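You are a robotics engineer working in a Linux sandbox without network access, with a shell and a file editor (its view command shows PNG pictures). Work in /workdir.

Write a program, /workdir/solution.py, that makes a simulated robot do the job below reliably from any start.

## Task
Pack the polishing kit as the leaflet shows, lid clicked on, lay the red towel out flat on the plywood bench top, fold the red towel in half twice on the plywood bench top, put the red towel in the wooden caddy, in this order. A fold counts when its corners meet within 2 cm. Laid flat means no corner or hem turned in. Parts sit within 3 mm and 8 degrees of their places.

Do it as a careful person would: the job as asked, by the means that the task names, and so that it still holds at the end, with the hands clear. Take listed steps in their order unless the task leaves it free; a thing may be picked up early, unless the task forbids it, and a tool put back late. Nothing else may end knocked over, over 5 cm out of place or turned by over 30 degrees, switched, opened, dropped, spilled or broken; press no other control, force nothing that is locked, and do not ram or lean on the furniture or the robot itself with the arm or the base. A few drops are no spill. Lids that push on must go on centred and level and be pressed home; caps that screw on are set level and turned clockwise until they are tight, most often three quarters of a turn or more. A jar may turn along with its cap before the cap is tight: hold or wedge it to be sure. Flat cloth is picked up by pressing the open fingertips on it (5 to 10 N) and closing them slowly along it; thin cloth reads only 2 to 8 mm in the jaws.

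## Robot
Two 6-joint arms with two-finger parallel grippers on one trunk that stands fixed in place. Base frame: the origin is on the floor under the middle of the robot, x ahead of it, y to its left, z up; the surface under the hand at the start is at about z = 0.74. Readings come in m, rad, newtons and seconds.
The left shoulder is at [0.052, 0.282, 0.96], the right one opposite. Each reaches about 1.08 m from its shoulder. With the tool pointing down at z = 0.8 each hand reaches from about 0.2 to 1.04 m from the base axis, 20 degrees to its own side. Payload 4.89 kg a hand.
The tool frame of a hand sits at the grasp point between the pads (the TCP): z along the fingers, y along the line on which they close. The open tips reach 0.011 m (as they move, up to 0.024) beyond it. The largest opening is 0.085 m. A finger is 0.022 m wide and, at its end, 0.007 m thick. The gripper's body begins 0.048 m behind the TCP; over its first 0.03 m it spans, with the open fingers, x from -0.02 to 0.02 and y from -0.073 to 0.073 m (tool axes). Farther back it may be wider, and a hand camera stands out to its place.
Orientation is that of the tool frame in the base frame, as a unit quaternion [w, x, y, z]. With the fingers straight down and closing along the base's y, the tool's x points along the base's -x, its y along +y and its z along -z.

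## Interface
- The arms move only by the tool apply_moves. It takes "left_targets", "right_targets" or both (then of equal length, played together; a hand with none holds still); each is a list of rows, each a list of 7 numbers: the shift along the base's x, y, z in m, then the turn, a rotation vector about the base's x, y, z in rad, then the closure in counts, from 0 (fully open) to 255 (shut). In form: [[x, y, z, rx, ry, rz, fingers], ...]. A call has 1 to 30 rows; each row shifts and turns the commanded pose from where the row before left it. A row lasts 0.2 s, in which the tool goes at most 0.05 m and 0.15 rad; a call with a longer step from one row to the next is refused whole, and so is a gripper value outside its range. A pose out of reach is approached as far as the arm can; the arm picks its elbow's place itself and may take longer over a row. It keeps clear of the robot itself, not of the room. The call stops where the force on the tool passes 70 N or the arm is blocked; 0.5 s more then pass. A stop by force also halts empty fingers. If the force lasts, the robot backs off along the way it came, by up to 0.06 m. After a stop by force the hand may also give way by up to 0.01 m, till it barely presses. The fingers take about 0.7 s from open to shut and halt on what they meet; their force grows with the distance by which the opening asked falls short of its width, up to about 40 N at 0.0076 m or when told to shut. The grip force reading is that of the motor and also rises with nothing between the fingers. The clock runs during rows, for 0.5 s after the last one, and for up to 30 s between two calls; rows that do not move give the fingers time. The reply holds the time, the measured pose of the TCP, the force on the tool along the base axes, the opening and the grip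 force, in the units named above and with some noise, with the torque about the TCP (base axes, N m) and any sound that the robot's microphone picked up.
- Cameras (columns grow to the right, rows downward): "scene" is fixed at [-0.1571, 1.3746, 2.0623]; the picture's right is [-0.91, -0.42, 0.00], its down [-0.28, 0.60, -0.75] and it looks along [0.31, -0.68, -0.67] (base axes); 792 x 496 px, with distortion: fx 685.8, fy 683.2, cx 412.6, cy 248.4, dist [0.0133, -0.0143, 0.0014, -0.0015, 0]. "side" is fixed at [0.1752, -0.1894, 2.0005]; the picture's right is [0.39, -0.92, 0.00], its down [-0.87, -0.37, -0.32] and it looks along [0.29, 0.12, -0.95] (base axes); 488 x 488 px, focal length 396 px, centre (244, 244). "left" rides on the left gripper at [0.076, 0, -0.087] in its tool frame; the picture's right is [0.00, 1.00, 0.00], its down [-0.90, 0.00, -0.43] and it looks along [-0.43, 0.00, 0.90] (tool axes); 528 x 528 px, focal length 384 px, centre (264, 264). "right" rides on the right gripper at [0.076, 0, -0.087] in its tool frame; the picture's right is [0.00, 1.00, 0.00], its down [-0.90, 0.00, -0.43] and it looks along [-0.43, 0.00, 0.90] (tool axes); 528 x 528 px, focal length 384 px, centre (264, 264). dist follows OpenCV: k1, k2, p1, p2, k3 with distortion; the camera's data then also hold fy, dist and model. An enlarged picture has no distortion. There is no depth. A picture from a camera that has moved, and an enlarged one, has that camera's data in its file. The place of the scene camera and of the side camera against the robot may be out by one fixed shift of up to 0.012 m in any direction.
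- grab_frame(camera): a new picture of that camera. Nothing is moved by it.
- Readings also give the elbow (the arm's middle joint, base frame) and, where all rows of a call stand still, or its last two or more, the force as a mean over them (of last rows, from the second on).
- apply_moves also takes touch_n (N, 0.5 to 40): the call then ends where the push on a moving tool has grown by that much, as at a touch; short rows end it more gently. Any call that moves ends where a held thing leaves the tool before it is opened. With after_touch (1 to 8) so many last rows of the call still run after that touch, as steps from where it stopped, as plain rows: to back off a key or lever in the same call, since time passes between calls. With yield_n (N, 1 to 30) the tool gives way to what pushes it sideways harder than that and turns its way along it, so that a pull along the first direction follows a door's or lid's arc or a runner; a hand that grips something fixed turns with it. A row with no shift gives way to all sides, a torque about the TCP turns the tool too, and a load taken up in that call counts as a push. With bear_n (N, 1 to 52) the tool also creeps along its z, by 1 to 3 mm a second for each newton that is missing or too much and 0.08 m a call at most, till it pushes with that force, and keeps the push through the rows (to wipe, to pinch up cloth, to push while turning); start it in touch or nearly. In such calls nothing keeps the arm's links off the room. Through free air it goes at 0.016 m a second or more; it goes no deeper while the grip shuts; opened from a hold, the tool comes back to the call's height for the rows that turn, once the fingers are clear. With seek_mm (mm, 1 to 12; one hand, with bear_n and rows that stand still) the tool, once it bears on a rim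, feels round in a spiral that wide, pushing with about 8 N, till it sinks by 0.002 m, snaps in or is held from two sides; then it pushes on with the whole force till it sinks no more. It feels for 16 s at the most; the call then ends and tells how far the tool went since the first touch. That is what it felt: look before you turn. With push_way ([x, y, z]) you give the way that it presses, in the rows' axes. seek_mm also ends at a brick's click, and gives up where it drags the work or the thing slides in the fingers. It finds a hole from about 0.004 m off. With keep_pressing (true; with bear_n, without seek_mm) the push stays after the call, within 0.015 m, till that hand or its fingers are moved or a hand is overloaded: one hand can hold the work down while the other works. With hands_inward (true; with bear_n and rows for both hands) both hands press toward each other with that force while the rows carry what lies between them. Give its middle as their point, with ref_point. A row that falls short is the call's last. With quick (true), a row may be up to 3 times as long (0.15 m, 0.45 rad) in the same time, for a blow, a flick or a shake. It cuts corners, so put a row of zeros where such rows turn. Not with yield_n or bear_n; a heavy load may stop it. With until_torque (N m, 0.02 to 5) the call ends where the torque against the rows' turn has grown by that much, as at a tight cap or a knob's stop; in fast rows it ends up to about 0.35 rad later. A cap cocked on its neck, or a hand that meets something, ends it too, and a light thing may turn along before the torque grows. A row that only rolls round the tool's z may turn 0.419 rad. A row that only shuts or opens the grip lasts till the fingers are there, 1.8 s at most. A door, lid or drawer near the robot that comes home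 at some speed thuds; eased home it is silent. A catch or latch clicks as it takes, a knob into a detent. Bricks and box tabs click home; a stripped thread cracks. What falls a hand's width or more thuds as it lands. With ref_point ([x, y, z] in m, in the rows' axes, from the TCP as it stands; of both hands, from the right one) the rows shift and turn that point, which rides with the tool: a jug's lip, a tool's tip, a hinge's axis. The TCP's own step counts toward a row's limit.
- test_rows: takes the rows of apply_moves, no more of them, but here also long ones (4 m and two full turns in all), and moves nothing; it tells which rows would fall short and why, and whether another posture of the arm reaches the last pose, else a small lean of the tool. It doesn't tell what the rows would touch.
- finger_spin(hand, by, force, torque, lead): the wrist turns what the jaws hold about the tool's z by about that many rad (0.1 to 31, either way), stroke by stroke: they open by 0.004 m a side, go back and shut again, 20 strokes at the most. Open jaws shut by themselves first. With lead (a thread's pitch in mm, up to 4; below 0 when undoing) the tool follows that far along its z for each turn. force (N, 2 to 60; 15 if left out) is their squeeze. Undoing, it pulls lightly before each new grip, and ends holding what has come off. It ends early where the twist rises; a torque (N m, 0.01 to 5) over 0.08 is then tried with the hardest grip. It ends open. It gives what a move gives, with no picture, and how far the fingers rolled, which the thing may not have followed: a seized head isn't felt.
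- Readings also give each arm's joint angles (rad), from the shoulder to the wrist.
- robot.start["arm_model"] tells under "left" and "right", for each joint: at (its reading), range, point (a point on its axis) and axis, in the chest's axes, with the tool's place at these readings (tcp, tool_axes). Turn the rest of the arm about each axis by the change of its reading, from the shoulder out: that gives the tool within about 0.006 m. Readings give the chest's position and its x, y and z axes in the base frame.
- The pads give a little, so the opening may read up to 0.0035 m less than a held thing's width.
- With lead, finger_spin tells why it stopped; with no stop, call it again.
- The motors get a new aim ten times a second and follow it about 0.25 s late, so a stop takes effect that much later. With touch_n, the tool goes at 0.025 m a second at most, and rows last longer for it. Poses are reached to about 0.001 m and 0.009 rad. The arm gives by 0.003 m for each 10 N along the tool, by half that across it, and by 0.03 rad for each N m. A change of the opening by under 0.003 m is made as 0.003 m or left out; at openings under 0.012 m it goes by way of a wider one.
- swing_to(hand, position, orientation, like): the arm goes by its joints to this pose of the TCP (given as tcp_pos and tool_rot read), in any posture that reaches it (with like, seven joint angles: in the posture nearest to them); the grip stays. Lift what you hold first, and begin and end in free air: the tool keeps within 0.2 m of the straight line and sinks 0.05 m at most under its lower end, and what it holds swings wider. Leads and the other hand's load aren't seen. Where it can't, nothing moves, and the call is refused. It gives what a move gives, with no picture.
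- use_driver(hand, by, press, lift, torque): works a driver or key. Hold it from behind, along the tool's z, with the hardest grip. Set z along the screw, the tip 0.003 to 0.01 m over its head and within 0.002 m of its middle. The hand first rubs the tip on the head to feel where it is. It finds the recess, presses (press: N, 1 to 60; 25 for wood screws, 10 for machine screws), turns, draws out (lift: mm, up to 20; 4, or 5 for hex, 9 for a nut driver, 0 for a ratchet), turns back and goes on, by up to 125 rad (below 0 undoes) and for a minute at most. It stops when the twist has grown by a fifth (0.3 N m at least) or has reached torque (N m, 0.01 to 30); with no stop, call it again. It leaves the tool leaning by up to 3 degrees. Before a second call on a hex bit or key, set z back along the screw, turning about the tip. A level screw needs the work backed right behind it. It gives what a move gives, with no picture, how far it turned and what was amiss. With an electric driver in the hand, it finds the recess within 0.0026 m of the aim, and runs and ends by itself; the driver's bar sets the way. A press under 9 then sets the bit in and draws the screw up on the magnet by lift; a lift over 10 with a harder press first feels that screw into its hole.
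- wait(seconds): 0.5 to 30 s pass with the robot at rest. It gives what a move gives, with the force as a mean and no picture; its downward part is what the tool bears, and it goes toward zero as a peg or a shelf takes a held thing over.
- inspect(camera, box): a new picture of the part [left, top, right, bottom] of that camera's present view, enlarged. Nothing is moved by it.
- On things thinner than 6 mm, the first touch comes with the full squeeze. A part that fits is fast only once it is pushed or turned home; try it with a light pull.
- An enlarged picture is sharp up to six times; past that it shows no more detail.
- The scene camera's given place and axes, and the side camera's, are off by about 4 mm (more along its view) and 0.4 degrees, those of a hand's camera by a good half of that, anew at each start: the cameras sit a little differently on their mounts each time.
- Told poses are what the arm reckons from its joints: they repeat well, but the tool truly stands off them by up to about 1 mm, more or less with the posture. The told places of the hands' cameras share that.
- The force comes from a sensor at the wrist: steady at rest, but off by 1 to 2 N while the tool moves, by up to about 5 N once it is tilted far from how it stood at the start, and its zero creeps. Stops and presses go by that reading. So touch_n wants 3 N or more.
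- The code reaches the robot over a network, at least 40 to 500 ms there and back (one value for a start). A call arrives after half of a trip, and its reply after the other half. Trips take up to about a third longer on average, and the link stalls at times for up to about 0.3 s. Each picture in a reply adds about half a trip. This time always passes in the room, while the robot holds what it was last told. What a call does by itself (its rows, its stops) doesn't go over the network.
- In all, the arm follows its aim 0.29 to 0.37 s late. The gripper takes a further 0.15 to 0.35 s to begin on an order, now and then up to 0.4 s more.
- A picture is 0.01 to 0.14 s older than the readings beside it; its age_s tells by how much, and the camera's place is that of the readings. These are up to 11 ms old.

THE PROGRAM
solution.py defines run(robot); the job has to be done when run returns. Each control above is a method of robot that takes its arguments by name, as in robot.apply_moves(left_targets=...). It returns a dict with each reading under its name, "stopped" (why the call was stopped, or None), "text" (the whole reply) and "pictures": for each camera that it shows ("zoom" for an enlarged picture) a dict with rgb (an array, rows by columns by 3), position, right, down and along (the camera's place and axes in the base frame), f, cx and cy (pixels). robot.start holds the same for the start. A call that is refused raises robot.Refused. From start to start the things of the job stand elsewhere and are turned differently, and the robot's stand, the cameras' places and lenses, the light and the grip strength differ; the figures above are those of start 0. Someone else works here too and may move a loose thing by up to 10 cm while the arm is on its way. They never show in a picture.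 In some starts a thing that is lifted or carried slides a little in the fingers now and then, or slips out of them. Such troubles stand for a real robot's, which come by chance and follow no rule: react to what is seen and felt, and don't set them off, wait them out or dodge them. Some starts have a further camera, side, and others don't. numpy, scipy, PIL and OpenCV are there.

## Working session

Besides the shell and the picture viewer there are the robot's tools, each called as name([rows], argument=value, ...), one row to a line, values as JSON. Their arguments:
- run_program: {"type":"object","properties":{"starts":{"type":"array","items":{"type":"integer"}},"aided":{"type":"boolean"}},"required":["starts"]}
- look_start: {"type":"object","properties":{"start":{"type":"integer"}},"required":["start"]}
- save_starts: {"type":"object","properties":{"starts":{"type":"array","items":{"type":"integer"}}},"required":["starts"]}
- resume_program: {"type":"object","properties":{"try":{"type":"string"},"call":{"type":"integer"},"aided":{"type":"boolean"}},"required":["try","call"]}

Start 0 reads:
time: 0.0
left_tcp_pos: [0.6675, 0.2505, 1.0579]
left_tool_rot: [0.0, 0.0, 1.0, 0.0]
left_force: [0.0, 0.0, 0.0]
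left_torque: [0.0, 0.0, 0.0]
left_grip_width: 0.0852
left_grip_force: 0.1
left_joint angles: [0.059, 0.311, 0.0, 1.426, 1.737, 1.571, 0.059]
left_elbow: [0.1888, 0.4048, 1.3649]
right_tcp_pos: [0.6407, -0.3155, 1.045]
right_tool_rot: [0.0, 0.0, 1.0, 0.0]
right_force: [0.0, 0.0, 0.0]
right_torque: [0.0, 0.0, 0.0]
right_grip_width: 0.0852
right_grip_force: 0.2
right_joint angles: [-0.052, 0.218, 0.0, 1.578, 1.798, 1.571, -0.052]
right_elbow: [0.1531, -0.4179, 1.3749]
chest position: [0.0, 0.0001, 0.96]
chest axes: [[1.0, 0.0004, 0.0], [-0.0004, 1.0, 0.0], [0.0, 0.0, 1.0]]
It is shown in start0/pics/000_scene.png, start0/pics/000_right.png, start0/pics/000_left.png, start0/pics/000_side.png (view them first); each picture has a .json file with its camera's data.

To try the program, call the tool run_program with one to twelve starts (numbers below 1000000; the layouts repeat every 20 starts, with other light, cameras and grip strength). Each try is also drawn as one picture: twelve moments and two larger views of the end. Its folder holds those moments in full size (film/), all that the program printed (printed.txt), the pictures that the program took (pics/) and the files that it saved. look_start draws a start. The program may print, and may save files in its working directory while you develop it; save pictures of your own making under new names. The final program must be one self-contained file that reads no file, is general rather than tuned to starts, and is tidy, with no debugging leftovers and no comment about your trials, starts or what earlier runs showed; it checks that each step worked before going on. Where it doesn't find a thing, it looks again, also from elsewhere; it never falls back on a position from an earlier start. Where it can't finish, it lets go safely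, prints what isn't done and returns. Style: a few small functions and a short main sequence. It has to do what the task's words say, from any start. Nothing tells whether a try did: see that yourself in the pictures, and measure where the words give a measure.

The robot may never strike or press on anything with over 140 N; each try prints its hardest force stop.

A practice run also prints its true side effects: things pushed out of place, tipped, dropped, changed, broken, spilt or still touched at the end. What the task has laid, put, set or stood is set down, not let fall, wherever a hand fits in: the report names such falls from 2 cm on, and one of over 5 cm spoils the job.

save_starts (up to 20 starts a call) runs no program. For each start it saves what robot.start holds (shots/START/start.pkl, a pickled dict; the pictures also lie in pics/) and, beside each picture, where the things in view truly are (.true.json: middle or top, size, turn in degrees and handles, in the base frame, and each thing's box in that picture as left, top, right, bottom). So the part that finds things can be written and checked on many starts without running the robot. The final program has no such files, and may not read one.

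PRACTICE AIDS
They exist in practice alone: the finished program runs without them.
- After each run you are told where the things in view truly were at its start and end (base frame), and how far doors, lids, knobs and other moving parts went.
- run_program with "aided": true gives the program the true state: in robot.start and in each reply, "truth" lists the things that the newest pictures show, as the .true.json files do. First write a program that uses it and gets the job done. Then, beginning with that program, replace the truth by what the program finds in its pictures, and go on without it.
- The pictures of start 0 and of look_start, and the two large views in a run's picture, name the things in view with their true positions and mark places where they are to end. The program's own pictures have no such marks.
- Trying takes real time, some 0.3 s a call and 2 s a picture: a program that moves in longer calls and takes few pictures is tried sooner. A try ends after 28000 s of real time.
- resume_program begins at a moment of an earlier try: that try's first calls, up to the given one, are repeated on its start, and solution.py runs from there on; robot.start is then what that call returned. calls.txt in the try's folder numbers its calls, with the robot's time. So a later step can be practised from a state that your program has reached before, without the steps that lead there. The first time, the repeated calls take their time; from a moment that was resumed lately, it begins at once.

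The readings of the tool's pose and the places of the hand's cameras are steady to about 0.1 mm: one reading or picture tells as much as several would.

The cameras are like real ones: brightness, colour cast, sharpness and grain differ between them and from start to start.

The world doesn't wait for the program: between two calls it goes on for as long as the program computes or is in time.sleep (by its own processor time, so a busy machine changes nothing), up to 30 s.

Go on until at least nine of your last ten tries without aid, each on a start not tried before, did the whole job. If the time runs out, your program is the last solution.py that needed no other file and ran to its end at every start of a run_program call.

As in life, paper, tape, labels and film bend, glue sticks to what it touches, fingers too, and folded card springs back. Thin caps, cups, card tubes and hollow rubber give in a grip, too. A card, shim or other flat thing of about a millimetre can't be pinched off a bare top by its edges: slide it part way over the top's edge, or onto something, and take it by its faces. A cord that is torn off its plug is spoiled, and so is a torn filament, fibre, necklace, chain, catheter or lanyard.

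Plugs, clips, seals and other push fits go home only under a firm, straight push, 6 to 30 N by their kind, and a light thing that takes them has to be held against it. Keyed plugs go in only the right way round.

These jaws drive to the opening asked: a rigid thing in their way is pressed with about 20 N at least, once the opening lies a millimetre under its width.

```bash
cd /workdir; ls -laR . | head -60; nproc; free -g; python3 -c "import numpy, scipy, cv2, PIL; print(numpy.__version__, scipy.__version__, cv2.__version__, PIL.__version__)"; python3 --version; pip list 2>/dev/null | head -80
```

```text
.:
total 16
drwxr-xr-x  4 agent agent 4096 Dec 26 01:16 .
drwxr-xr-x 22 root  root  4096 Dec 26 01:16 ..
drwxr-xr-x  2 agent agent 4096 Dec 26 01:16 pics
drwxr-xr-x  3 agent agent 4096 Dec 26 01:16 start0

./pics:
total 8
drwxr-xr-x 2 agent agent 4096 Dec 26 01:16 .
drwxr-xr-x 4 agent agent 4096 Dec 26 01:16 ..

./start0:
total 12
drwxr-xr-x 3 agent agent 4096 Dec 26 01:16 .
drwxr-xr-x 4 agent agent 4096 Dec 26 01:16 ..
drwxr-xr-x 2 agent agent 4096 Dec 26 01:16 pics

./start0/pics:
total 1568
drwxr-xr-x 2 agent agent   4096 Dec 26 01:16 .
drwxr-xr-x 3 agent agent   4096 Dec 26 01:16 ..
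-rw-r--r-- 1 agent agent    196 Jan  1  1970 000_left.json
-rw-r--r-- 1 agent agent 330964 Jan  1  1970 000_left.png
-rw-r--r-- 1 agent agent    197 Jan  1  1970 000_right.json
-rw-r--r-- 1 agent agent 377312 Jan  1  1970 000_right.png
-rw-r--r-- 1 agent agent    278 Jan  1  1970 000_scene.json
-rw-r--r-- 1 agent agent 517606 Jan  1  1970 000_scene.png
-rw-r--r-- 1 agent agent    199 Jan  1  1970 000_side.json
-rw-r--r-- 1 agent agent 347558 Jan  1  1970 000_side.png
2
               total        used        free      shared  buff/cache   available
Mem:               3           0           3           0           0           3
Swap:              0           0           0
2.3.5 1.16.1 4.12.0 12.3.0
Python 3.13.15
```

View /workdir/start0/pics/000_scene.png

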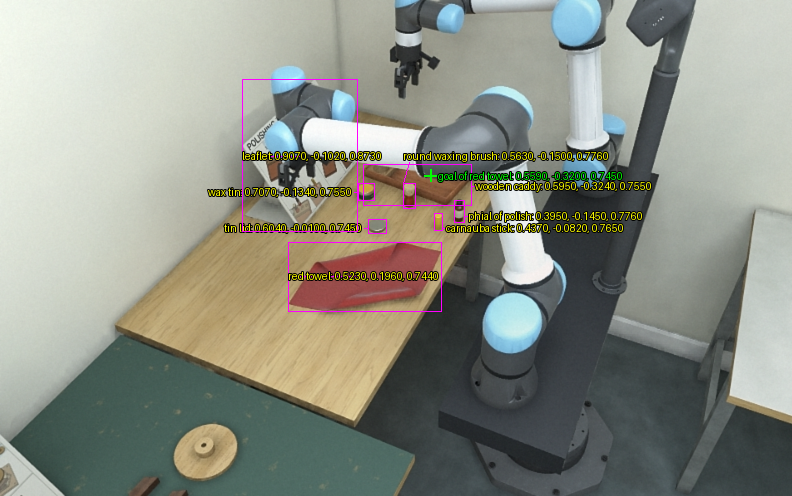

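View /workdir/start0/pics/000_side.png

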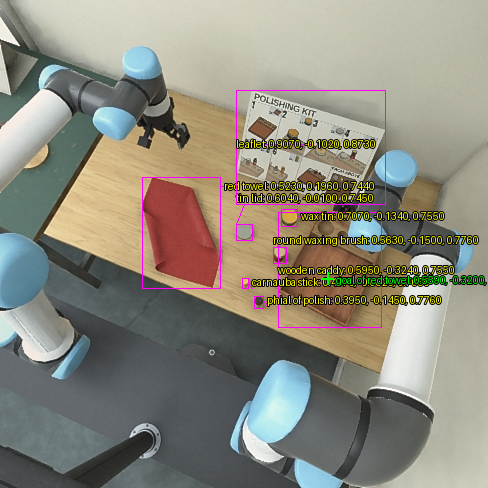

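View /workdir/start0/pics/000_left.png

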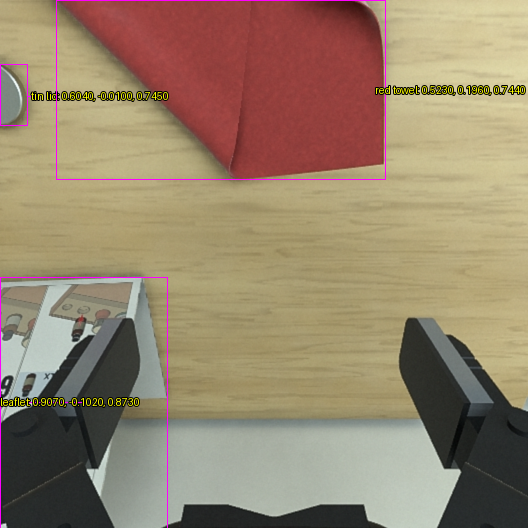

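View /workdir/start0/pics/000_right.png

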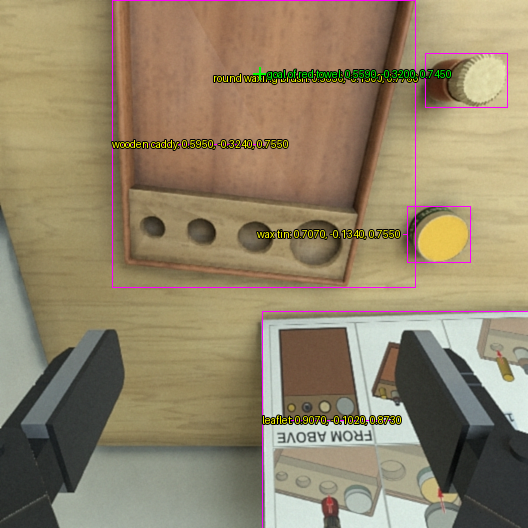

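save_starts(starts=[0,1,2,3,4,5,6,7,8,9,10,11,12,13,14,15,16,17,18,19])

```text
shots/0: start.pkl, pics/000_scene.true.json, pics/000_right.true.json, pics/000_left.true.json, pics/000_side.true.json
shots/1: start.pkl, pics/000_scene.true.json, pics/000_right.true.json, pics/000_left.true.json, pics/000_side.true.json
shots/2: start.pkl, pics/000_scene.true.json, pics/000_right.true.json, pics/000_left.true.json, pics/000_side.true.json
shots/3: start.pkl, pics/000_scene.true.json, pics/000_right.true.json, pics/000_left.true.json, pics/000_side.true.json
shots/4: start.pkl, pics/000_scene.true.json, pics/000_right.true.json, pics/000_left.true.json, pics/000_side.true.json
shots/5: start.pkl, pics/000_scene.true.json, pics/000_right.true.json, pics/000_left.true.json, pics/000_side.true.json
shots/6: start.pkl, pics/000_scene.true.json, pics/000_right.true.json, pics/000_left.true.json, pics/000_side.true.json
shots/7: start.pkl, pics/000_scene.true.json, pics/000_right.true.json, pics/000_left.true.json, pics/000_side.true.json
shots/8: start.pkl, pics/000_scene.true.json, pics/000_right.true.json, pics/000_left.true.json, pics/000_side.true.json
shots/9: start.pkl, pics/000_scene.true.json, pics/000_right.true.json, pics/000_left.true.json, pics/000_side.true.json
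shots/10: start.pkl, pics/000_scene.true.json, pics/000_right.true.json, pics/000_left.true.json, pics/000_side.true.json
shots/11: start.pkl, pics/000_scene.true.json, pics/000_right.true.json, pics/000_left.true.json, pics/000_side.true.json
shots/12: start.pkl, pics/000_scene.true.json, pics/000_right.true.json, pics/000_left.true.json, pics/000_side.true.json
shots/13: start.pkl, pics/000_scene.true.json, pics/000_right.true.json, pics/000_left.true.json, pics/000_side.true.json
shots/14: start.pkl, pics/000_scene.true.json, pics/000_right.true.json, pics/000_left.true.json, pics/000_side.true.json
shots/15: start.pkl, pics/000_scene.true.json, pics/000_right.true.json, pics/000_left.true.json, pics/000_side.true.json
shots/16: start.pkl, pics/000_scene.true.json, pics/000_right.true.json, pics/000_left.true.json, pics/000_side.true.json
shots/17: start.pkl, pics/000_scene.true.json, pics/000_right.true.json, pics/000_left.true.json, pics/000_side.true.json
shots/18: start.pkl, pics/000_scene.true.json, pics/000_right.true.json, pics/000_left.true.json, pics/000_side.true.json
shots/19: start.pkl, pics/000_scene.true.json, pics/000_right.true.json, pics/000_left.true.json, pics/000_side.true.json
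```

```bash
cd /workdir; cat start0/pics/*.json; ls -R shots | head -40
```

```text
{"position": [0.5919, 0.2509, 1.1449], "right": [-0.0001, 1.0, 0.0007], "down": [0.9024, -0.0003, 0.4308], "along": [0.4308, 0.0006, -0.9024], "f": 384.5, "cx": 264.0, "cy": 264.0, "age_s": 0.024}{"position": [0.5649, -0.3148, 1.1318], "right": [-0.0002, 1.0, 0.0008], "down": [0.9021, -0.0002, 0.4315], "along": [0.4315, 0.0008, -0.9021], "f": 384.5, "cx": 264.0, "cy": 264.0, "age_s": 0.035}{"position": [-0.1571, 1.3746, 2.0623], "right": [-0.9086, -0.4177, 0.0], "down": [-0.278, 0.6046, -0.7464], "along": [0.3118, -0.6782, -0.6655], "f": 685.8, "cx": 412.6, "cy": 248.4, "fy": 683.2, "dist": [0.0133, -0.0143, 0.0014, -0.0015, 0], "model": "radial", "age_s": 0.046}{"position": [0.1752, -0.1894, 2.0005], "right": [0.3868, -0.9222, 0.0], "down": [-0.8745, -0.3668, -0.3173], "along": [0.2926, 0.1227, -0.9483], "f": 395.7, "cx": 244.0, "cy": 244.0, "age_s": 0.028}shots:
0
1
10
11
12
13
14
15
16
17
18
19
2
3
4
5
6
7
8
9

shots/0:
pics
start.pkl

shots/0/pics:
000_left.json
000_left.png
000_left.true.json
000_right.json
000_right.png
000_right.true.json
000_scene.json
000_scene.png
000_scene.true.json
000_side.json
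000_side.png
000_side.true.json
```

```bash
cd /workdir; cat shots/0/pics/000_scene.true.json; echo; python3 -c "
import pickle
d=pickle.load(open('shots/0/start.pkl','rb'))
for k,v in d.items():
    if k=='pictures':
        for c,p in v.items(): print(c,{a:(b if a!='rgb' else b.shape) for a,b in p.items()})
    else: print(k,repr(v))
"
```

```text
{"time_s": 0.0, "things": [{"name": "wooden caddy", "centre": [0.595, -0.324, 0.755], "size": [0.236, 0.31, 0.03], "yaw": -96.0, "tilt": 0, "foot_top_z": [0.74, 0.77], "box": [363, 164, 471, 205]}, {"name": "wax tin", "centre": [0.707, -0.134, 0.755], "size": [0.052, 0.052, 0.03], "yaw": -45.0, "tilt": 0, "foot_top_z": [0.74, 0.77], "box": [358, 183, 374, 200]}, {"name": "round waxing brush", "centre": [0.563, -0.15, 0.776], "size": [0.036, 0.036, 0.072], "yaw": -95.0, "tilt": 0, "foot_top_z": [0.74, 0.812], "box": [403, 183, 415, 208]}, {"name": "phial of polish", "centre": [0.395, -0.145, 0.776], "size": [0.028, 0.028, 0.072], "yaw": -18.0, "tilt": 0, "foot_top_z": [0.74, 0.812], "box": [454, 200, 464, 222]}, {"name": "carnauba stick", "centre": [0.437, -0.082, 0.765], "size": [0.022, 0.022, 0.05], "yaw": 133.0, "tilt": 0, "foot_top_z": [0.74, 0.79], "box": [434, 213, 442, 230]}, {"name": "tin lid", "centre": [0.604, -0.01, 0.745], "size": [0.057, 0.057, 0.01], "yaw": 83.0, "tilt": 0, "foot_top_z": [0.74, 0.75], "box": [368, 219, 386, 233]}, {"name": "red towel", "centre": [0.523, 0.196, 0.744], "corners": [[0.368, 0.203, 0.748], [0.386, 0.011, 0.741], [0.685, 0.223, 0.748], [0.672, 0.373, 0.741]], "top_z": 0.765, "own_corners": [[0.484, 0.167, 0.742], [0.386, 0.011, 0.741], [0.522, 0.238, 0.742], [0.672, 0.373, 0.741]], "lies_open": 0.68, "box": [288, 242, 441, 311]}, {"name": "plywood bench top", "top": [0.69, 0.015, 0.74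], "size": [1.19, 0.68], "yaw": -90.0}, {"name": "wooden caddy", "top": [0.559, -0.32, 0.745], "size": [0.22, 0.22], "yaw": -96.0}, {"name": "leaflet", "centre": [0.907, -0.102, 0.873], "size": [0.42, 0.193, 0.265], "yaw": -88.0, "tilt": 0, "foot_top_z": [0.74, 1.005], "box": [242, 79, 357, 231]}]}
stopped None
text 'time: 0.0\nleft_tcp_pos: [0.6675, 0.2505, 1.0579]\nleft_tool_rot: [0.0, 0.0, 1.0, 0.0]\nleft_force: [0.0, 0.0, 0.0]\nleft_torque: [0.0, 0.0, 0.0]\nleft_grip_width: 0.0852\nleft_grip_force: 0.1\nleft_joint angles: [0.059, 0.311, 0.0, 1.426, 1.737, 1.571, 0.059]\nleft_elbow: [0.1888, 0.4048, 1.3649]\nright_tcp_pos: [0.6407, -0.3155, 1.045]\nright_tool_rot: [0.0, 0.0, 1.0, 0.0]\nright_force: [0.0, 0.0, 0.0]\nright_torque: [0.0, 0.0, 0.0]\nright_grip_width: 0.0852\nright_grip_force: 0.2\nright_joint angles: [-0.052, 0.218, 0.0, 1.578, 1.798, 1.571, -0.052]\nright_elbow: [0.1531, -0.4179, 1.3749]\nchest position: [0.0, 0.0001, 0.96]\nchest axes: [[1.0, 0.0004, 0.0], [-0.0004, 1.0, 0.0], [0.0, 0.0, 1.0]]'
time 0.0
left_tcp_pos [0.6675, 0.2505, 1.0579]
left_tool_rot [0.0, 0.0, 1.0, 0.0]
left_force [0.0, 0.0, 0.0]
left_torque [0.0, 0.0, 0.0]
left_grip_width 0.0852
left_grip_force 0.1
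left_joint angles [0.059, 0.311, 0.0, 1.426, 1.737, 1.571, 0.059]
left_elbow [0.1888, 0.4048, 1.3649]
right_tcp_pos [0.6407, -0.3155, 1.045]
right_tool_rot [0.0, 0.0, 1.0, 0.0]
right_force [0.0, 0.0, 0.0]
right_torque [0.0, 0.0, 0.0]
right_grip_width 0.0852
right_grip_force 0.2
right_joint angles [-0.052, 0.218, 0.0, 1.578, 1.798, 1.571, -0.052]
right_elbow [0.1531, -0.4179, 1.3749]
chest position [0.0, 0.0001, 0.96]
chest axes [[1.0, 0.0004, 0.0], [-0.0004, 1.0, 0.0], [0.0, 0.0, 1.0]]
scene {'position': array([-0.1571,  1.3746,  2.0623]), 'right': array([-0.9086, -0.4177,  0.    ]), 'down': array([-0.278 ,  0.6046, -0.7464]), 'along': array([ 0.3118, -0.6782, -0.6655]), 'f': 685.8, 'cx': 412.6, 'cy': 248.4, 'fy': 683.2, 'dist': array([ 0.0133, -0.0143,  0.0014, -0.0015,  0.    ]), 'model': 'radial', 'age_s': 0.046, 'rgb': (496, 792, 3)}
right {'position': array([ 0.5649, -0.3148,  1.1318]), 'right': array([-2.e-04,  1.e+00,  8.e-04]), 'down': array([ 9.021e-01, -2.000e-04,  4.315e-01]), 'along': array([ 4.315e-01,  8.000e-04, -9.021e-01]), 'f': 384.5, 'cx': 264.0, 'cy': 264.0, 'age_s': 0.035, 'rgb': (528, 528, 3)}
left {'position': array([0.5919, 0.2509, 1.1449]), 'right': array([-1.e-04,  1.e+00,  7.e-04]), 'down': array([ 9.024e-01, -3.000e-04,  4.308e-01]), 'along': array([ 4.308e-01,  6.000e-04, -9.024e-01]), 'f': 384.5, 'cx': 264.0, 'cy': 264.0, 'age_s': 0.024, 'rgb': (528, 528, 3)}
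side {'position': array([ 0.1752, -0.1894,  2.0005]), 'right': array([ 0.3868, -0.9222,  0.    ]), 'down': array([-0.8745, -0.3668, -0.3173]), 'along': array([ 0.2926,  0.1227, -0.9483]), 'f': 395.7, 'cx': 244.0, 'cy': 244.0, 'age_s': 0.028, 'rgb': (488, 488, 3)}
arm_model {'left': {'at': [0.05847, 0.31084, 0.0, 1.42593, 1.7366, 1.5708, 0.05864], 'range': [[-2.96706, 2.96706], [-1.65806, 1.95477], [0.0, 0.0], [0.03491, 2.86234], [-1.15192, 4.76475], [-2.96706, 2.96706], [-3.05433, 3.05433]], 'point': [[0.06, 0.42, 0.0], [0.0519, 0.2822, 0.0], [0.0519, 0.2822, 0.0], [0.1894, 0.4054, 0.4046], [0.5753, 0.3828, 0.3398], [0.5679, 0.256, 0.3398], [0.6677, 0.2502, 0.2398]], 'axis': [[0.0, 0.0, -1.0], [0.0585, 0.9983, 0.0], [0.0, 0.0, 0.0], [0.0585, 0.9983, 0.0], [-0.0585, -0.9983, 0.0], [0.9983, -0.0585, -0.0004], [0.0004, 0.0, 1.0]], 'slides': [False, False, False, False, False, False, False], 'tcp': [0.6677, 0.2502, 0.0977], 'tool_axes': [[-1.0, -0.0001, 0.0004], [-0.0001, 1.0, 0.0], [-0.0004, 0.0, -1.0]]}, 'right': {'at': [-0.05166, 0.21886, 0.0, 1.57795, 1.79734, 1.57062, -0.05184], 'range': [[-2.96706, 2.96706], [-1.65806, 1.95477], [0.0, 0.0], [0.03491, 2.86234], [-1.15192, 4.76475], [-2.96706, 2.96706], [-3.05433, 3.05433]], 'point': [[0.06, -0.42, 0.0], [0.0671, -0.2822, 0.0], [0.0671, -0.2822, 0.0], [0.1525, -0.4178, 0.4149], [0.534, -0.4375, 0.327], [0.5406, -0.3107, 0.327], [0.6405, -0.3158, 0.227]], 'axis': [[0.0, 0.0, 1.0], [0.0516, 0.9987, 0.0], [0.0, 0.0, 0.0], [0.0516, 0.9987, 0.0], [-0.0516, -0.9987, 0.0], [-0.9987, 0.0516, -0.0005], [0.0005, 0.0002, -1.0]], 'slides': [False, False, False, False, False, False, False], 'tcp': [0.6406, -0.3158, 0.085], 'tool_axes': [[-1.0, -0.0002, -0.0005], [-0.0002, 1.0, 0.0002], [0.0005, 0.0002, -1.0]]}}
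```

```bash
cd /workdir; mkdir -p tmp; python3 -c "
from PIL import Image
for n,rng in enumerate([range(0,6),range(6,12),range(12,20)]):
    rng=list(rng)
    W=Image.new('RGB',(792*2,496*((len(rng)+1)//2)))
    for i,s in enumerate(rng):
        im=Image.open(f'shots/{s}/pics/000_scene.png'); print(s,im.size)
        W.paste(im,((i%2)*792,(i//2)*496))
    W.save(f'tmp/scenes{n}.png')
W=Image.new('RGB',(488*4,488*5))
for s in range(20):
    im=Image.open(f'shots/{s}/pics/000_side.png'); print(s,im.size)
    W.paste(im,((s%4)*488,(s//4)*488))
W.save('tmp/sides.png')
"
```

```text
0 (792, 496)
1 (792, 496)
2 (792, 496)
3 (792, 496)
4 (792, 496)
5 (792, 496)
6 (792, 496)
7 (792, 496)
8 (792, 496)
9 (792, 496)
10 (792, 496)
11 (792, 496)
12 (792, 496)
13 (792, 496)
14 (792, 496)
15 (792, 496)
16 (792, 496)
17 (792, 496)
18 (792, 496)
19 (792, 496)
0 (488, 488)
1 (488, 488)
2 (488, 488)
3 (488, 488)
4 (488, 488)
5 (488, 488)
6 (488, 488)
7 (488, 488)
8 (488, 488)
9 (488, 488)
10 (488, 488)
11 (488, 488)
12 (488, 488)
13 (488, 488)
14 (488, 488)
15 (488, 488)
16 (488, 488)
17 (488, 488)
18 (488, 488)
19 (488, 488)
```

View /workdir/tmp/scenes0.png

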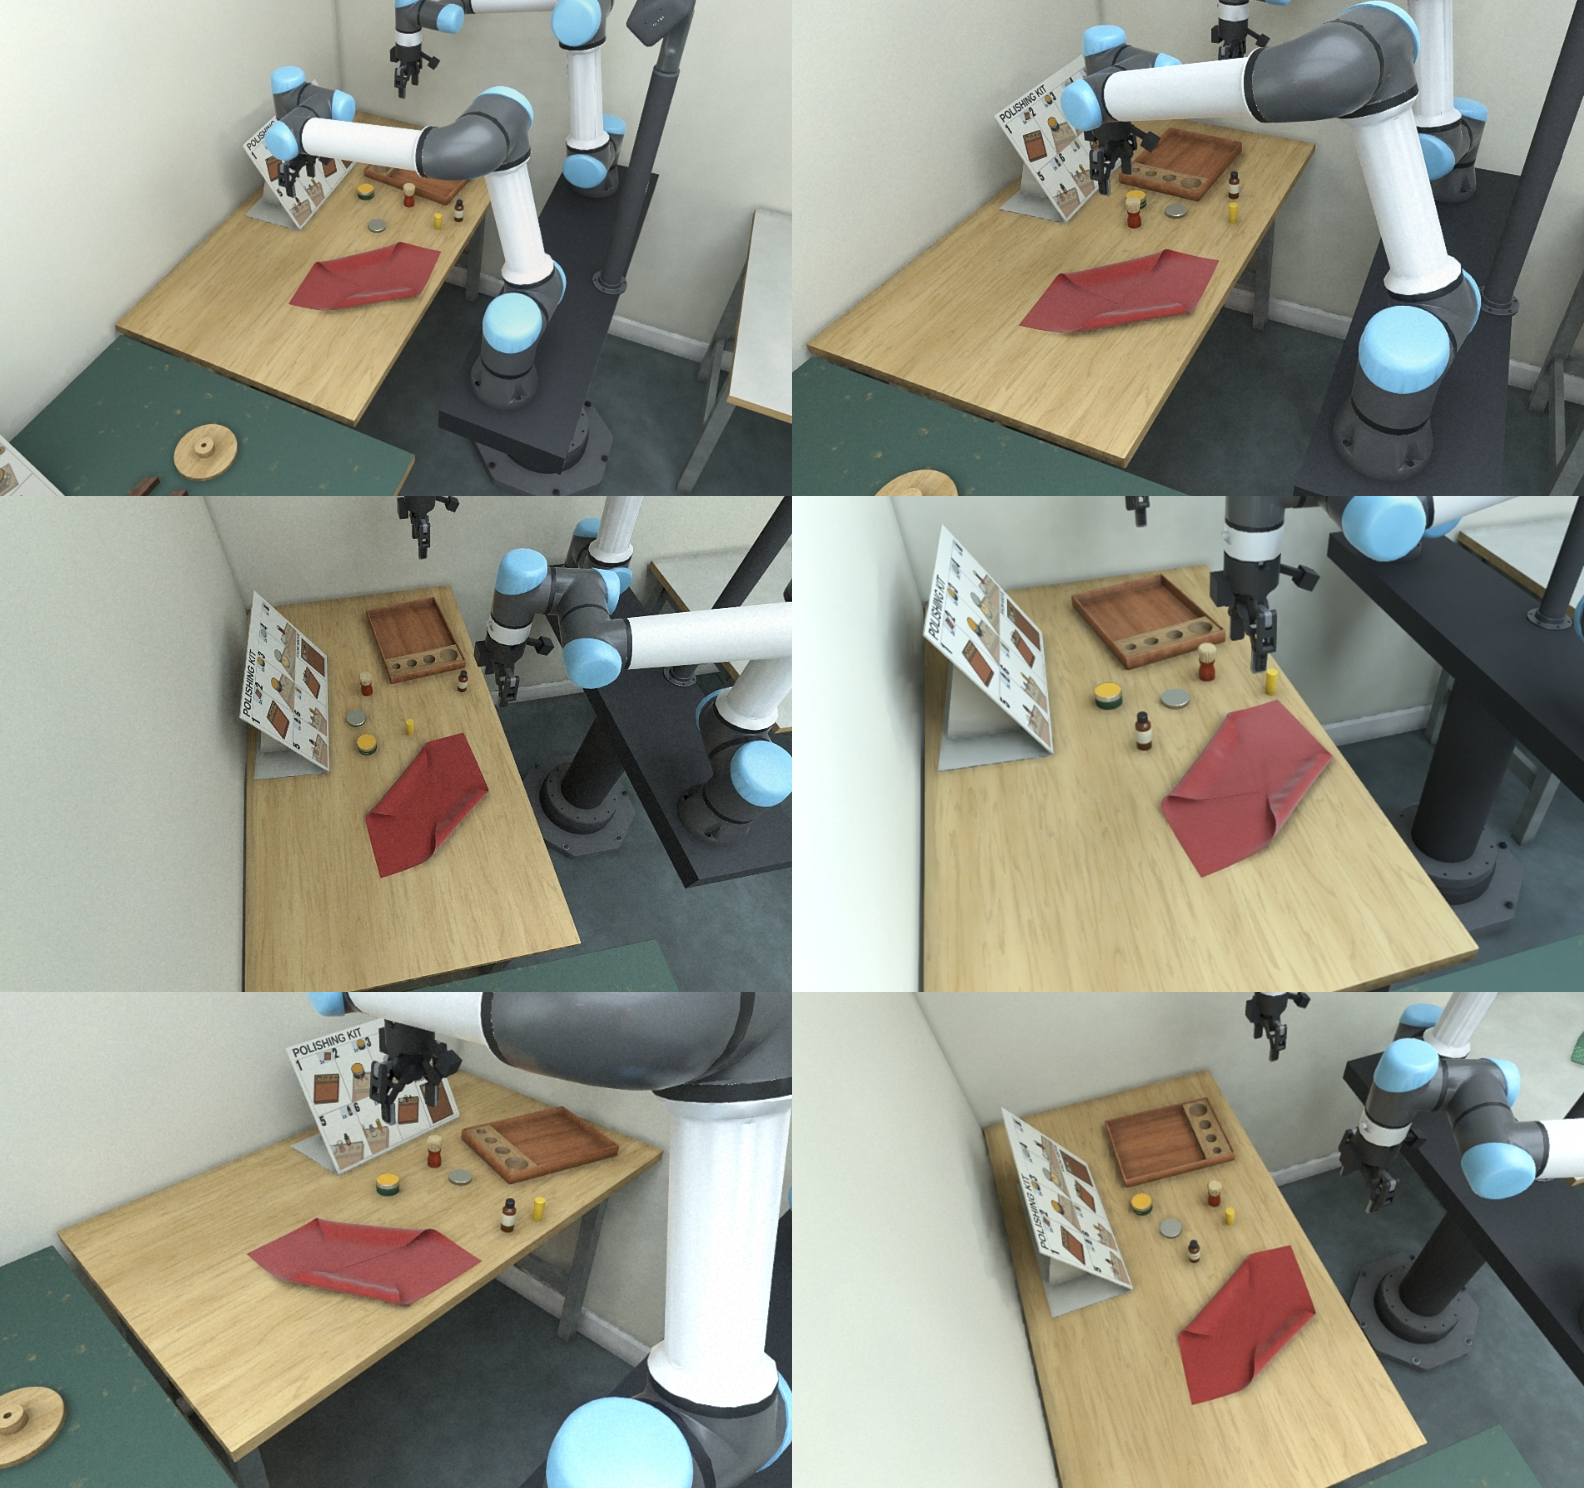

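View /workdir/tmp/sides.png

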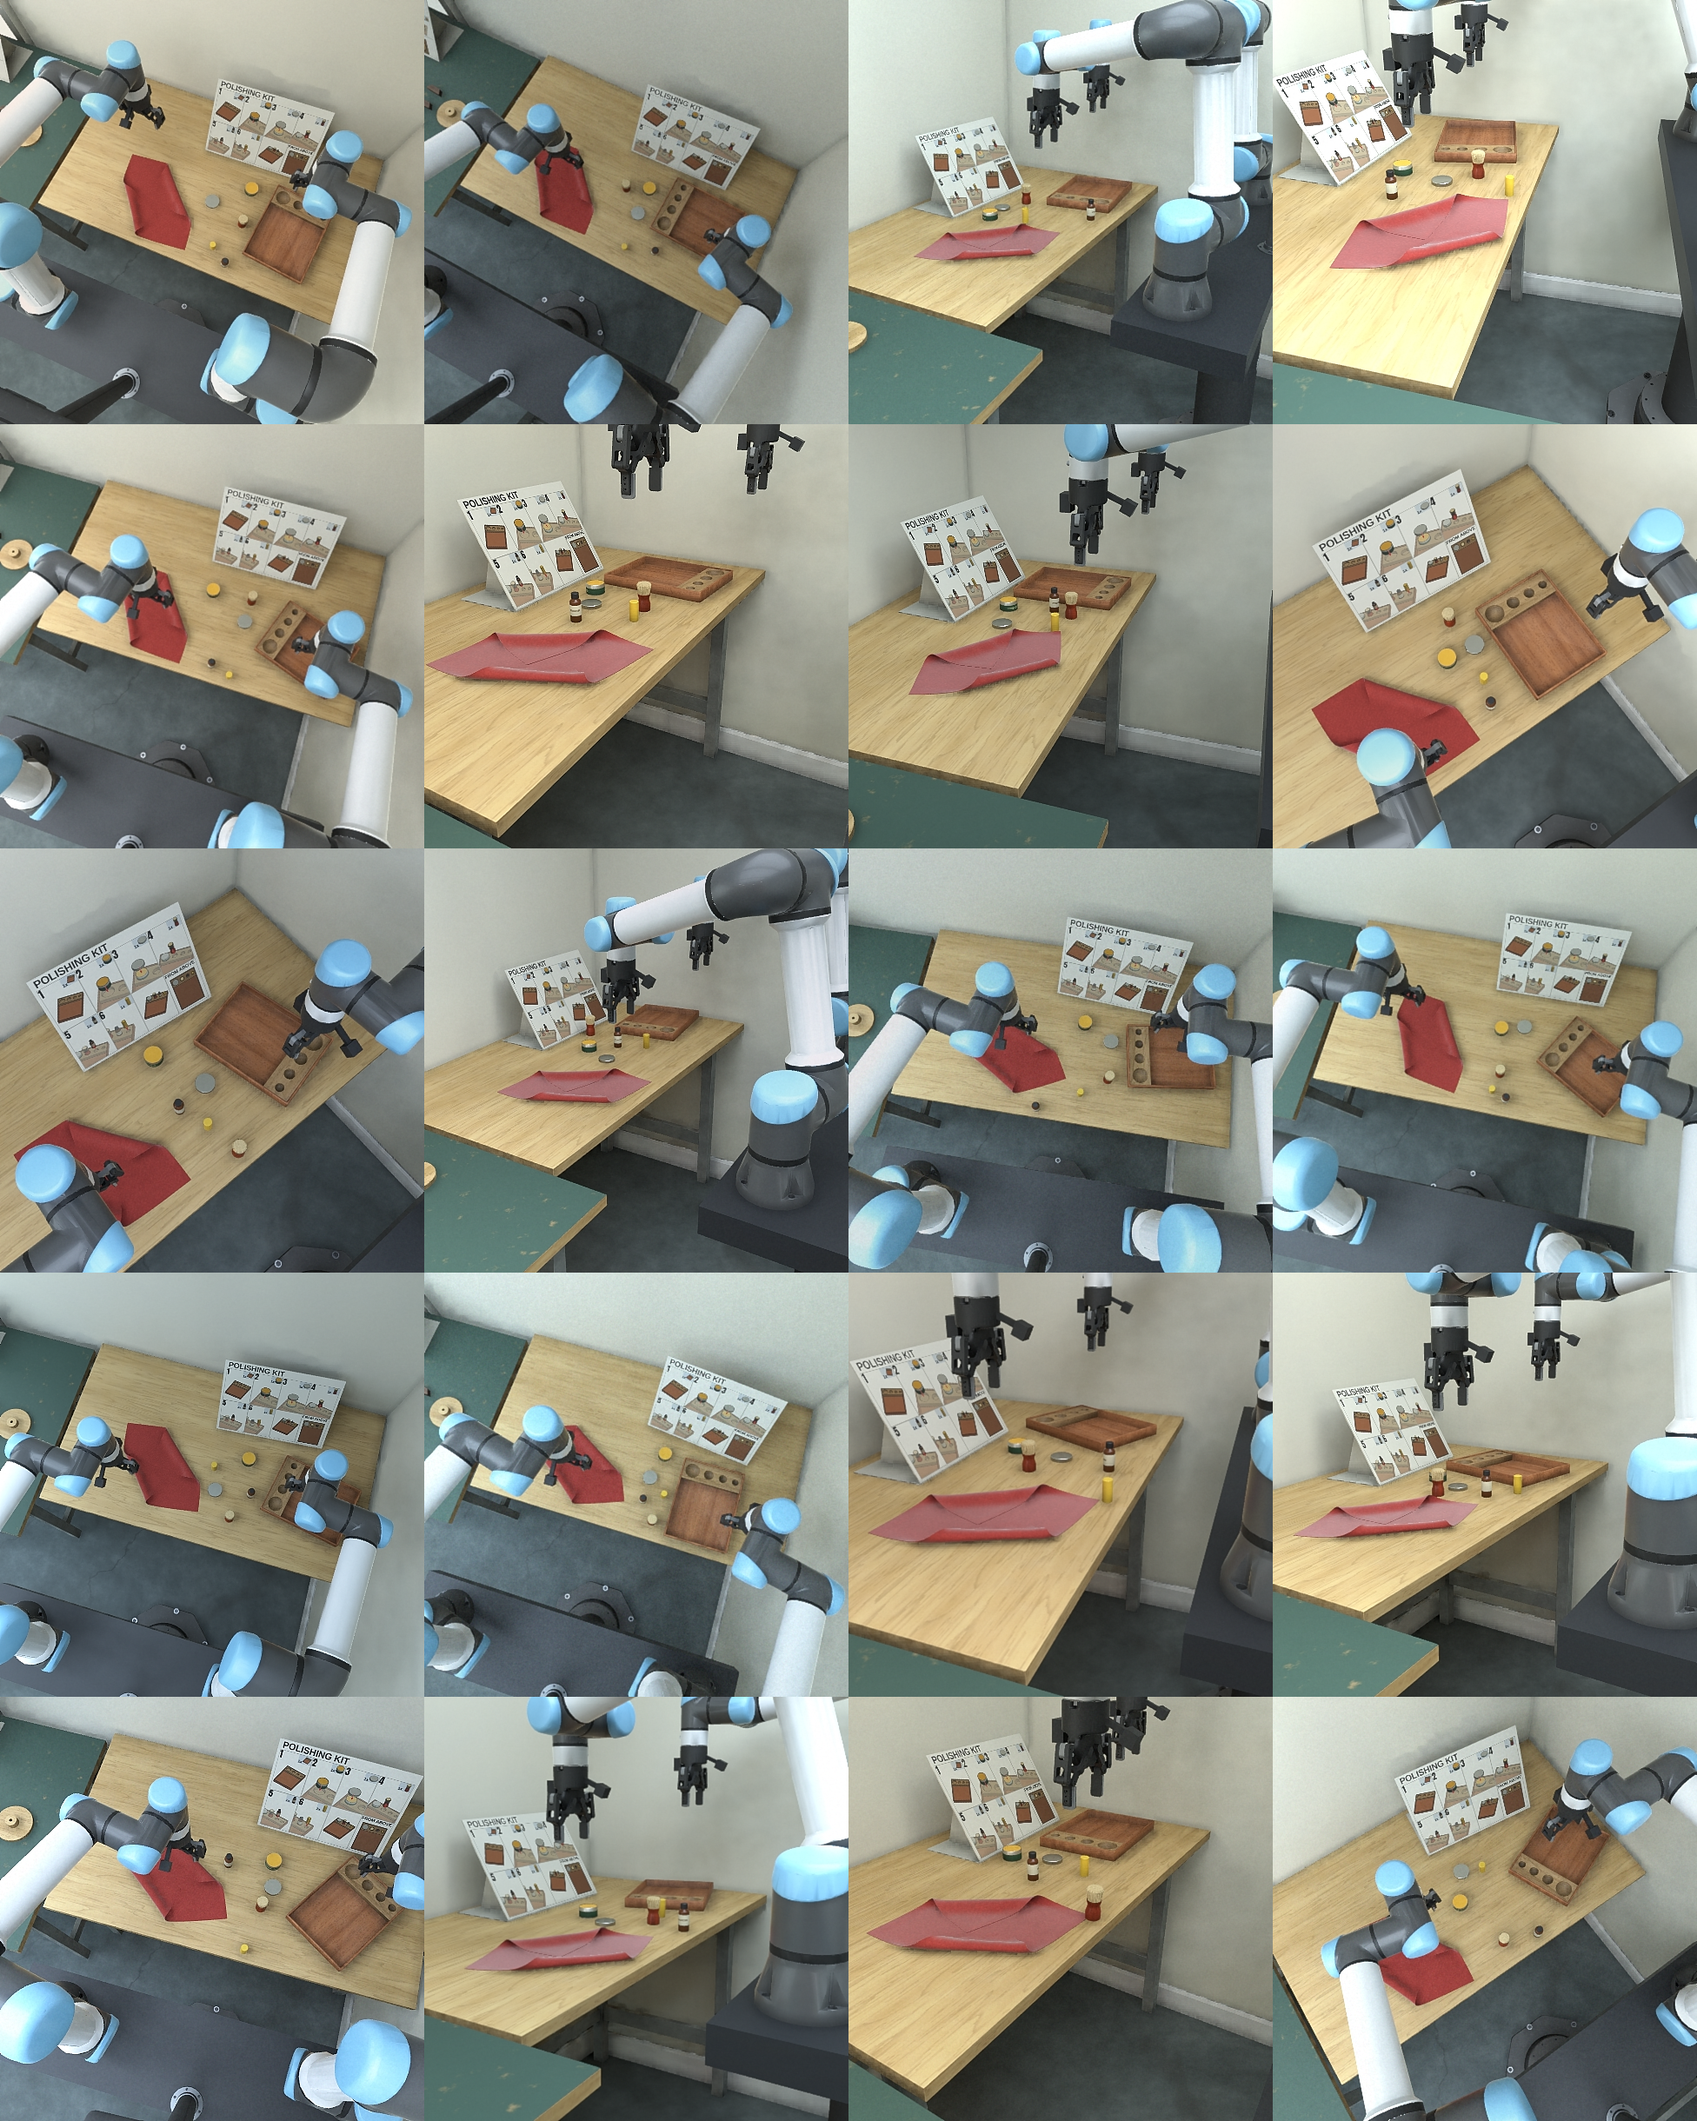

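```bash
cd /workdir; python3 -c "
import json,pickle
for s in range(20):
    T={}
    for c in ['scene','side','left','right']:
        for t in json.load(open(f'shots/{s}/pics/000_{c}.true.json'))['things']:
            T[t['name']+('_top' if 'top' in t else '')]=t
    d=pickle.load(open(f'shots/{s}/start.pkl','rb'))
    print('---',s,d['left_tcp_pos'],d['right_tcp_pos'],d['pictures']['scene']['position'],d['pictures']['side']['position'])
    for k,t in T.items():
        if 'towel' in k: print('  ',k,t['centre'],'own',t['own_corners'],t['lies_open'],t['top_z'])
        else: print('  ',k,t.get('centre',t.get('top')),t['size'],t['yaw'],end=';')
    print()
" > tmp/truth.txt; head -c 9000 tmp/truth.txt
```

```text
--- 0 [0.6675, 0.2505, 1.0579] [0.6407, -0.3155, 1.045] [-0.1571  1.3746  2.0623] [ 0.1752 -0.1894  2.0005]
   wooden caddy [0.595, -0.324, 0.755] [0.236, 0.31, 0.03] -96.0;   wax tin [0.707, -0.134, 0.755] [0.052, 0.052, 0.03] -45.0;   round waxing brush [0.563, -0.15, 0.776] [0.036, 0.036, 0.072] -95.0;   phial of polish [0.395, -0.145, 0.776] [0.028, 0.028, 0.072] -18.0;   carnauba stick [0.437, -0.082, 0.765] [0.022, 0.022, 0.05] 133.0;   tin lid [0.604, -0.01, 0.745] [0.057, 0.057, 0.01] 83.0;   red towel [0.523, 0.196, 0.744] own [[0.484, 0.167, 0.742], [0.386, 0.011, 0.741], [0.522, 0.238, 0.742], [0.672, 0.373, 0.741]] 0.68 0.765
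   plywood bench top_top [0.69, 0.015, 0.74] [1.19, 0.68] -90.0;   wooden caddy_top [0.559, -0.32, 0.745] [0.22, 0.22] -96.0;   leaflet [0.907, -0.102, 0.873] [0.42, 0.193, 0.265] -88.0;
--- 1 [0.6655, 0.1447, 0.9873] [0.6428, -0.4476, 0.994] [0.0621 1.1544 1.6589] [ 0.3911 -0.2632  2.0421]
   wooden caddy [0.749, -0.358, 0.755] [0.236, 0.31, 0.03] -2.0;   wax tin [0.777, -0.127, 0.755] [0.052, 0.052, 0.03] -88.0;   round waxing brush [0.739, -0.043, 0.776] [0.036, 0.036, 0.072] 24.0;   phial of polish [0.561, -0.261, 0.776] [0.028, 0.028, 0.072] -47.0;   carnauba stick [0.521, -0.15, 0.765] [0.022, 0.022, 0.05] 50.0;   tin lid [0.668, -0.132, 0.745] [0.057, 0.057, 0.01] -139.0;   red towel [0.634, 0.195, 0.744] own [[0.594, 0.167, 0.742], [0.493, 0.013, 0.741], [0.634, 0.237, 0.742], [0.787, 0.369, 0.741]] 0.68 0.765
   plywood bench top_top [0.79, -0.035, 0.74] [1.19, 0.68] -90.0;   wooden caddy_top [0.748, -0.395, 0.745] [0.22, 0.22] -2.0;
--- 2 [0.5393, 0.153, 1.0611] [0.6039, -0.3427, 1.0758] [0.8274 0.7589 1.8082] [-0.2476  1.5659  1.4339]
   wooden caddy [0.619, -0.336, 0.755] [0.236, 0.31, 0.03] 6.0;   wax tin [0.819, 0.042, 0.755] [0.052, 0.052, 0.03] 124.0;   round waxing brush [0.794, -0.154, 0.776] [0.036, 0.036, 0.072] 0.0;   phial of polish [0.518, -0.114, 0.776] [0.028, 0.028, 0.072] -86.0;   carnauba stick [0.698, 0.013, 0.765] [0.022, 0.022, 0.05] -165.0;   tin lid [0.837, -0.061, 0.745] [0.057, 0.057, 0.01] -80.0;   red towel [0.689, 0.226, 0.744] own [[0.65, 0.197, 0.742], [0.552, 0.041, 0.741], [0.688, 0.268, 0.742], [0.838, 0.403, 0.741]] 0.68 0.765
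   plywood bench top_top [0.79, 0.015, 0.74] [1.19, 0.68] -90.0;   wooden caddy_top [0.623, -0.373, 0.745] [0.22, 0.22] 6.0;
--- 3 [0.682, 0.2196, 0.9986] [0.7209, -0.3296, 0.9986] [0.9991 1.0126 1.5274] [0.3248 1.0832 1.2738]
   wooden caddy [0.713, -0.333, 0.755] [0.236, 0.31, 0.03] 12.0;   wax tin [0.852, -0.061, 0.755] [0.052, 0.052, 0.03] -25.0;   round waxing brush [0.646, -0.088, 0.776] [0.036, 0.036, 0.072] -176.0;   phial of polish [0.817, 0.087, 0.776] [0.028, 0.028, 0.072] -41.0;   carnauba stick [0.542, -0.001, 0.765] [0.022, 0.022, 0.05] 26.0;   tin lid [0.728, -0.029, 0.745] [0.057, 0.057, 0.01] 57.0;   red towel [0.667, 0.217, 0.744] own [[0.629, 0.185, 0.742], [0.538, 0.026, 0.741], [0.664, 0.259, 0.742], [0.807, 0.401, 0.741]] 0.68 0.765
   plywood bench top_top [0.84, 0.015, 0.74] [1.19, 0.68] -90.0;   wooden caddy_top [0.721, -0.369, 0.745] [0.22, 0.22] 12.0;   leaflet [1.055, -0.151, 0.873] [0.42, 0.193, 0.265] -94.0;
--- 4 [0.6204, 0.1498, 1.0603] [0.6301, -0.3536, 0.9849] [-0.0305  0.7471  1.4917] [ 0.3028 -0.1413  2.0283]
   wooden caddy [0.716, -0.373, 0.755] [0.236, 0.31, 0.03] -19.0;   wax tin [0.83, 0.026, 0.755] [0.052, 0.052, 0.03] 1.0;   round waxing brush [0.836, -0.128, 0.776] [0.036, 0.036, 0.072] 125.0;   phial of polish [0.553, -0.057, 0.776] [0.028, 0.028, 0.072] 73.0;   carnauba stick [0.531, -0.13, 0.765] [0.022, 0.022, 0.05] -7.0;   tin lid [0.749, -0.126, 0.745] [0.057, 0.057, 0.01] -69.0;   red towel [0.682, 0.221, 0.744] own [[0.639, 0.197, 0.742], [0.52, 0.057, 0.741], [0.687, 0.263, 0.742], [0.854, 0.376, 0.741]] 0.68 0.765
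   plywood bench top_top [0.84, 0.015, 0.74] [1.19, 0.68] -90.0;   wooden caddy_top [0.704, -0.408, 0.745] [0.22, 0.22] -19.0;
--- 5 [0.5567, 0.0642, 1.0874] [0.5099, -0.4362, 1.0336] [1.0357 0.5362 1.8516] [0.1717 0.7817 1.1905]
   wooden caddy [0.76, -0.482, 0.755] [0.236, 0.31, 0.03] 88.0;   wax tin [0.897, -0.293, 0.755] [0.052, 0.052, 0.03] 105.0;   round waxing brush [0.717, -0.243, 0.776] [0.036, 0.036, 0.072] -179.0;   phial of polish [0.826, -0.1, 0.776] [0.028, 0.028, 0.072] -154.0;   carnauba stick [0.705, -0.17, 0.765] [0.022, 0.022, 0.05] -142.0;   tin lid [0.851, -0.202, 0.745] [0.057, 0.057, 0.01] -47.0;   red towel [0.768, 0.096, 0.744] own [[0.722, 0.077, 0.742], [0.589, -0.05, 0.741], [0.777, 0.136, 0.742], [0.955, 0.231, 0.741]] 0.68 0.765
   plywood bench top_top [0.89, -0.135, 0.74] [1.19, 0.68] -90.0;   wooden caddy_top [0.797, -0.483, 0.745] [0.22, 0.22] 88.0;
--- 6 [0.5423, 0.1423, 1.0368] [0.5319, -0.4288, 1.0196] [0.5682 0.5584 1.8524] [0.2195 1.2264 1.364 ]
   wooden caddy [0.752, -0.422, 0.755] [0.236, 0.31, 0.03] 88.0;   wax tin [0.884, -0.216, 0.755] [0.052, 0.052, 0.03] -97.0;   round waxing brush [0.691, -0.214, 0.776] [0.036, 0.036, 0.072] 116.0;   phial of polish [0.752, -0.241, 0.776] [0.028, 0.028, 0.072] -125.0;   carnauba stick [0.701, -0.108, 0.765] [0.022, 0.022, 0.05] 82.0;   tin lid [0.851, -0.098, 0.745] [0.057, 0.057, 0.01] 179.0;   red towel [0.776, 0.108, 0.744] own [[0.745, 0.07, 0.742], [0.684, -0.102, 0.745], [0.766, 0.148, 0.742], [0.882, 0.313, 0.741]] 0.68 0.765
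   plywood bench top_top [0.89, -0.085, 0.74] [1.19, 0.68] -90.0;   wooden caddy_top [0.789, -0.424, 0.745] [0.22, 0.22] 88.0;
--- 7 [0.5254, 0.1957, 1.0618] [0.5811, -0.3365, 1.0759] [0.8109 1.202  1.8619] [0.3909 0.1205 2.0071]
   wooden caddy [0.691, -0.268, 0.755] [0.236, 0.31, 0.03] -91.0;   wax tin [0.771, -0.011, 0.755] [0.052, 0.052, 0.03] 172.0;   round waxing brush [0.864, -0.079, 0.776] [0.036, 0.036, 0.072] -67.0;   phial of polish [0.599, -0.038, 0.776] [0.028, 0.028, 0.072] 176.0;   carnauba stick [0.666, -0.061, 0.765] [0.022, 0.022, 0.05] 42.0;   tin lid [0.766, -0.098, 0.745] [0.057, 0.057, 0.01] 88.0;   red towel [0.695, 0.205, 0.744] own [[0.652, 0.18, 0.742], [0.539, 0.035, 0.741], [0.698, 0.247, 0.742], [0.861, 0.366, 0.741]] 0.68 0.765
   plywood bench top_top [0.84, 0.015, 0.74] [1.19, 0.68] -90.0;   wooden caddy_top [0.655, -0.268, 0.745] [0.22, 0.22] -91.0;
--- 8 [0.603, 0.2773, 1.0544] [0.5703, -0.243, 1.0895] [0.809  0.9715 1.5944] [0.3699 0.1765 2.0015]
   wooden caddy [0.721, -0.292, 0.755] [0.236, 0.31, 0.03] 104.0;   wax tin [0.878, -0.03, 0.755] [0.052, 0.052, 0.03] -172.0;   round waxing brush [0.534, -0.042, 0.776] [0.036, 0.036, 0.072] -161.0;   phial of polish [0.717, 0.006, 0.776] [0.028, 0.028, 0.072] 72.0;   carnauba stick [0.634, -0.023, 0.765] [0.022, 0.022, 0.05] -69.0;   tin lid [0.731, -0.092, 0.745] [0.057, 0.057, 0.01] 98.0;   red towel [0.719, 0.257, 0.744] own [[0.676, 0.234, 0.742], [0.555, 0.095, 0.741], [0.725, 0.299, 0.742], [0.893, 0.409, 0.741]] 0.67 0.766
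   plywood bench top_top [0.84, 0.015, 0.74] [1.19, 0.68] -90.0;   wooden caddy_top [0.757, -0.283, 0.745] [0.22, 0.22] 104.0;
--- 9 [0.5799, 0.1546, 1.0023] [0.6353, -0.4631, 1.0075] [0.5463 0.7545 1.6509] [-0.2013  1.4036  1.4663]
   wooden caddy [0.824, -0.503, 0.755] [0.236, 0.31, 0.03] 8.0;   wax tin [0.898, -0.139, 0.755] [0.052, 0.052, 0.03] 18.0;   round waxing brush [0.986, -0.274, 0.776] [0.036, 0.036, 0.072] -80.0;   phial of polish [0.831, -0.218, 0.776] [0.028, 0.028, 0.072] -137.0;   carnauba stick [0.74, -0.26, 0.765] [0.022, 0.022, 0.05] 18.0;   tin lid [0.795, -0.093, 0.745] [0.057, 0.057, 0.01] -3.0;   red towel [0.753, 0.137, 0.744] own [[0.709, 0.117, 0.742], [0.581, -0.015, 0.741], [0.761, 0.179, 0.742], [0.935, 0.28, 0.741]] 0.68 0.765
   plywood bench top_top [0.89, -0.085, 0.74] [1.19, 0.68] -90.0;   wooden caddy_top [0.829, -0.54, 0.745] [0.22, 0.22] 8.0;
--- 10 [0.5341, 0.1701, 1.0731] [0.5943, -0.2753, 1.0846] [0.7511 0.7285 1.8498] [ 0.1852 -0.0268  2.018 ]
   wooden caddy [0.634, -0.356, 0.755] [0.236, 0.31, 0.03] 8.0;   wax tin [0.715, -0.032, 0.755] [0.052, 0.052, 0.03] 105.0;   round waxing brush [0.514, -0.144, 0.776] [0.036, 0.036, 0.072] 138.0;   phial of polish [0.372, 0.093, 0.776] [0.028, 0.028, 0.072] 69.0;   carnauba stick [0.446, -0.052, 0.765] [0.022, 0.022, 0.05] 125.0;   tin lid [0.661, -0.138, 0.745] [0.057, 0.057, 0.01] 99.0;   red towel [0.558, 0.226, 0.744] own [[0.532, 0.184, 0.742], [0.494, 0.005, 0.741], [0.543, 0.265, 0.742], [0.636, 0.444, 0.741]] 0.68 0.765
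   plywood bench top_top [0.69, 0.015, 0.74] [1.19, 0.68] -90.0;   wooden caddy_top [0.639, -0.392, 0.745] [0.22, 0.22] 8.0;   leaflet [0.907, -0.124, 0.873] [0.42, 0.193, 0.265] -94.0;
--- 11 [0.6718, 0.2702, 1.0535] [0.5735, -0.3652, 1.0528] [0.8797 0.9678 1.6077] [ 0.2525 -0.0584  2.0163]
   wooden caddy [0.684, -0.364, 0.755] [0.236, 0.31, 0.03] -31.0;   wax tin [0.761, -0.022, 0.755] [0.052, 0.052, 0.03] -90.0;   round waxing brush [0.59, -0.049, 0.776] [0.036, 0.036, 0.072] 129.0;   phial of polish [0.5, -0.086, 0.776] [0.028, 0.028, 0.072] 
```

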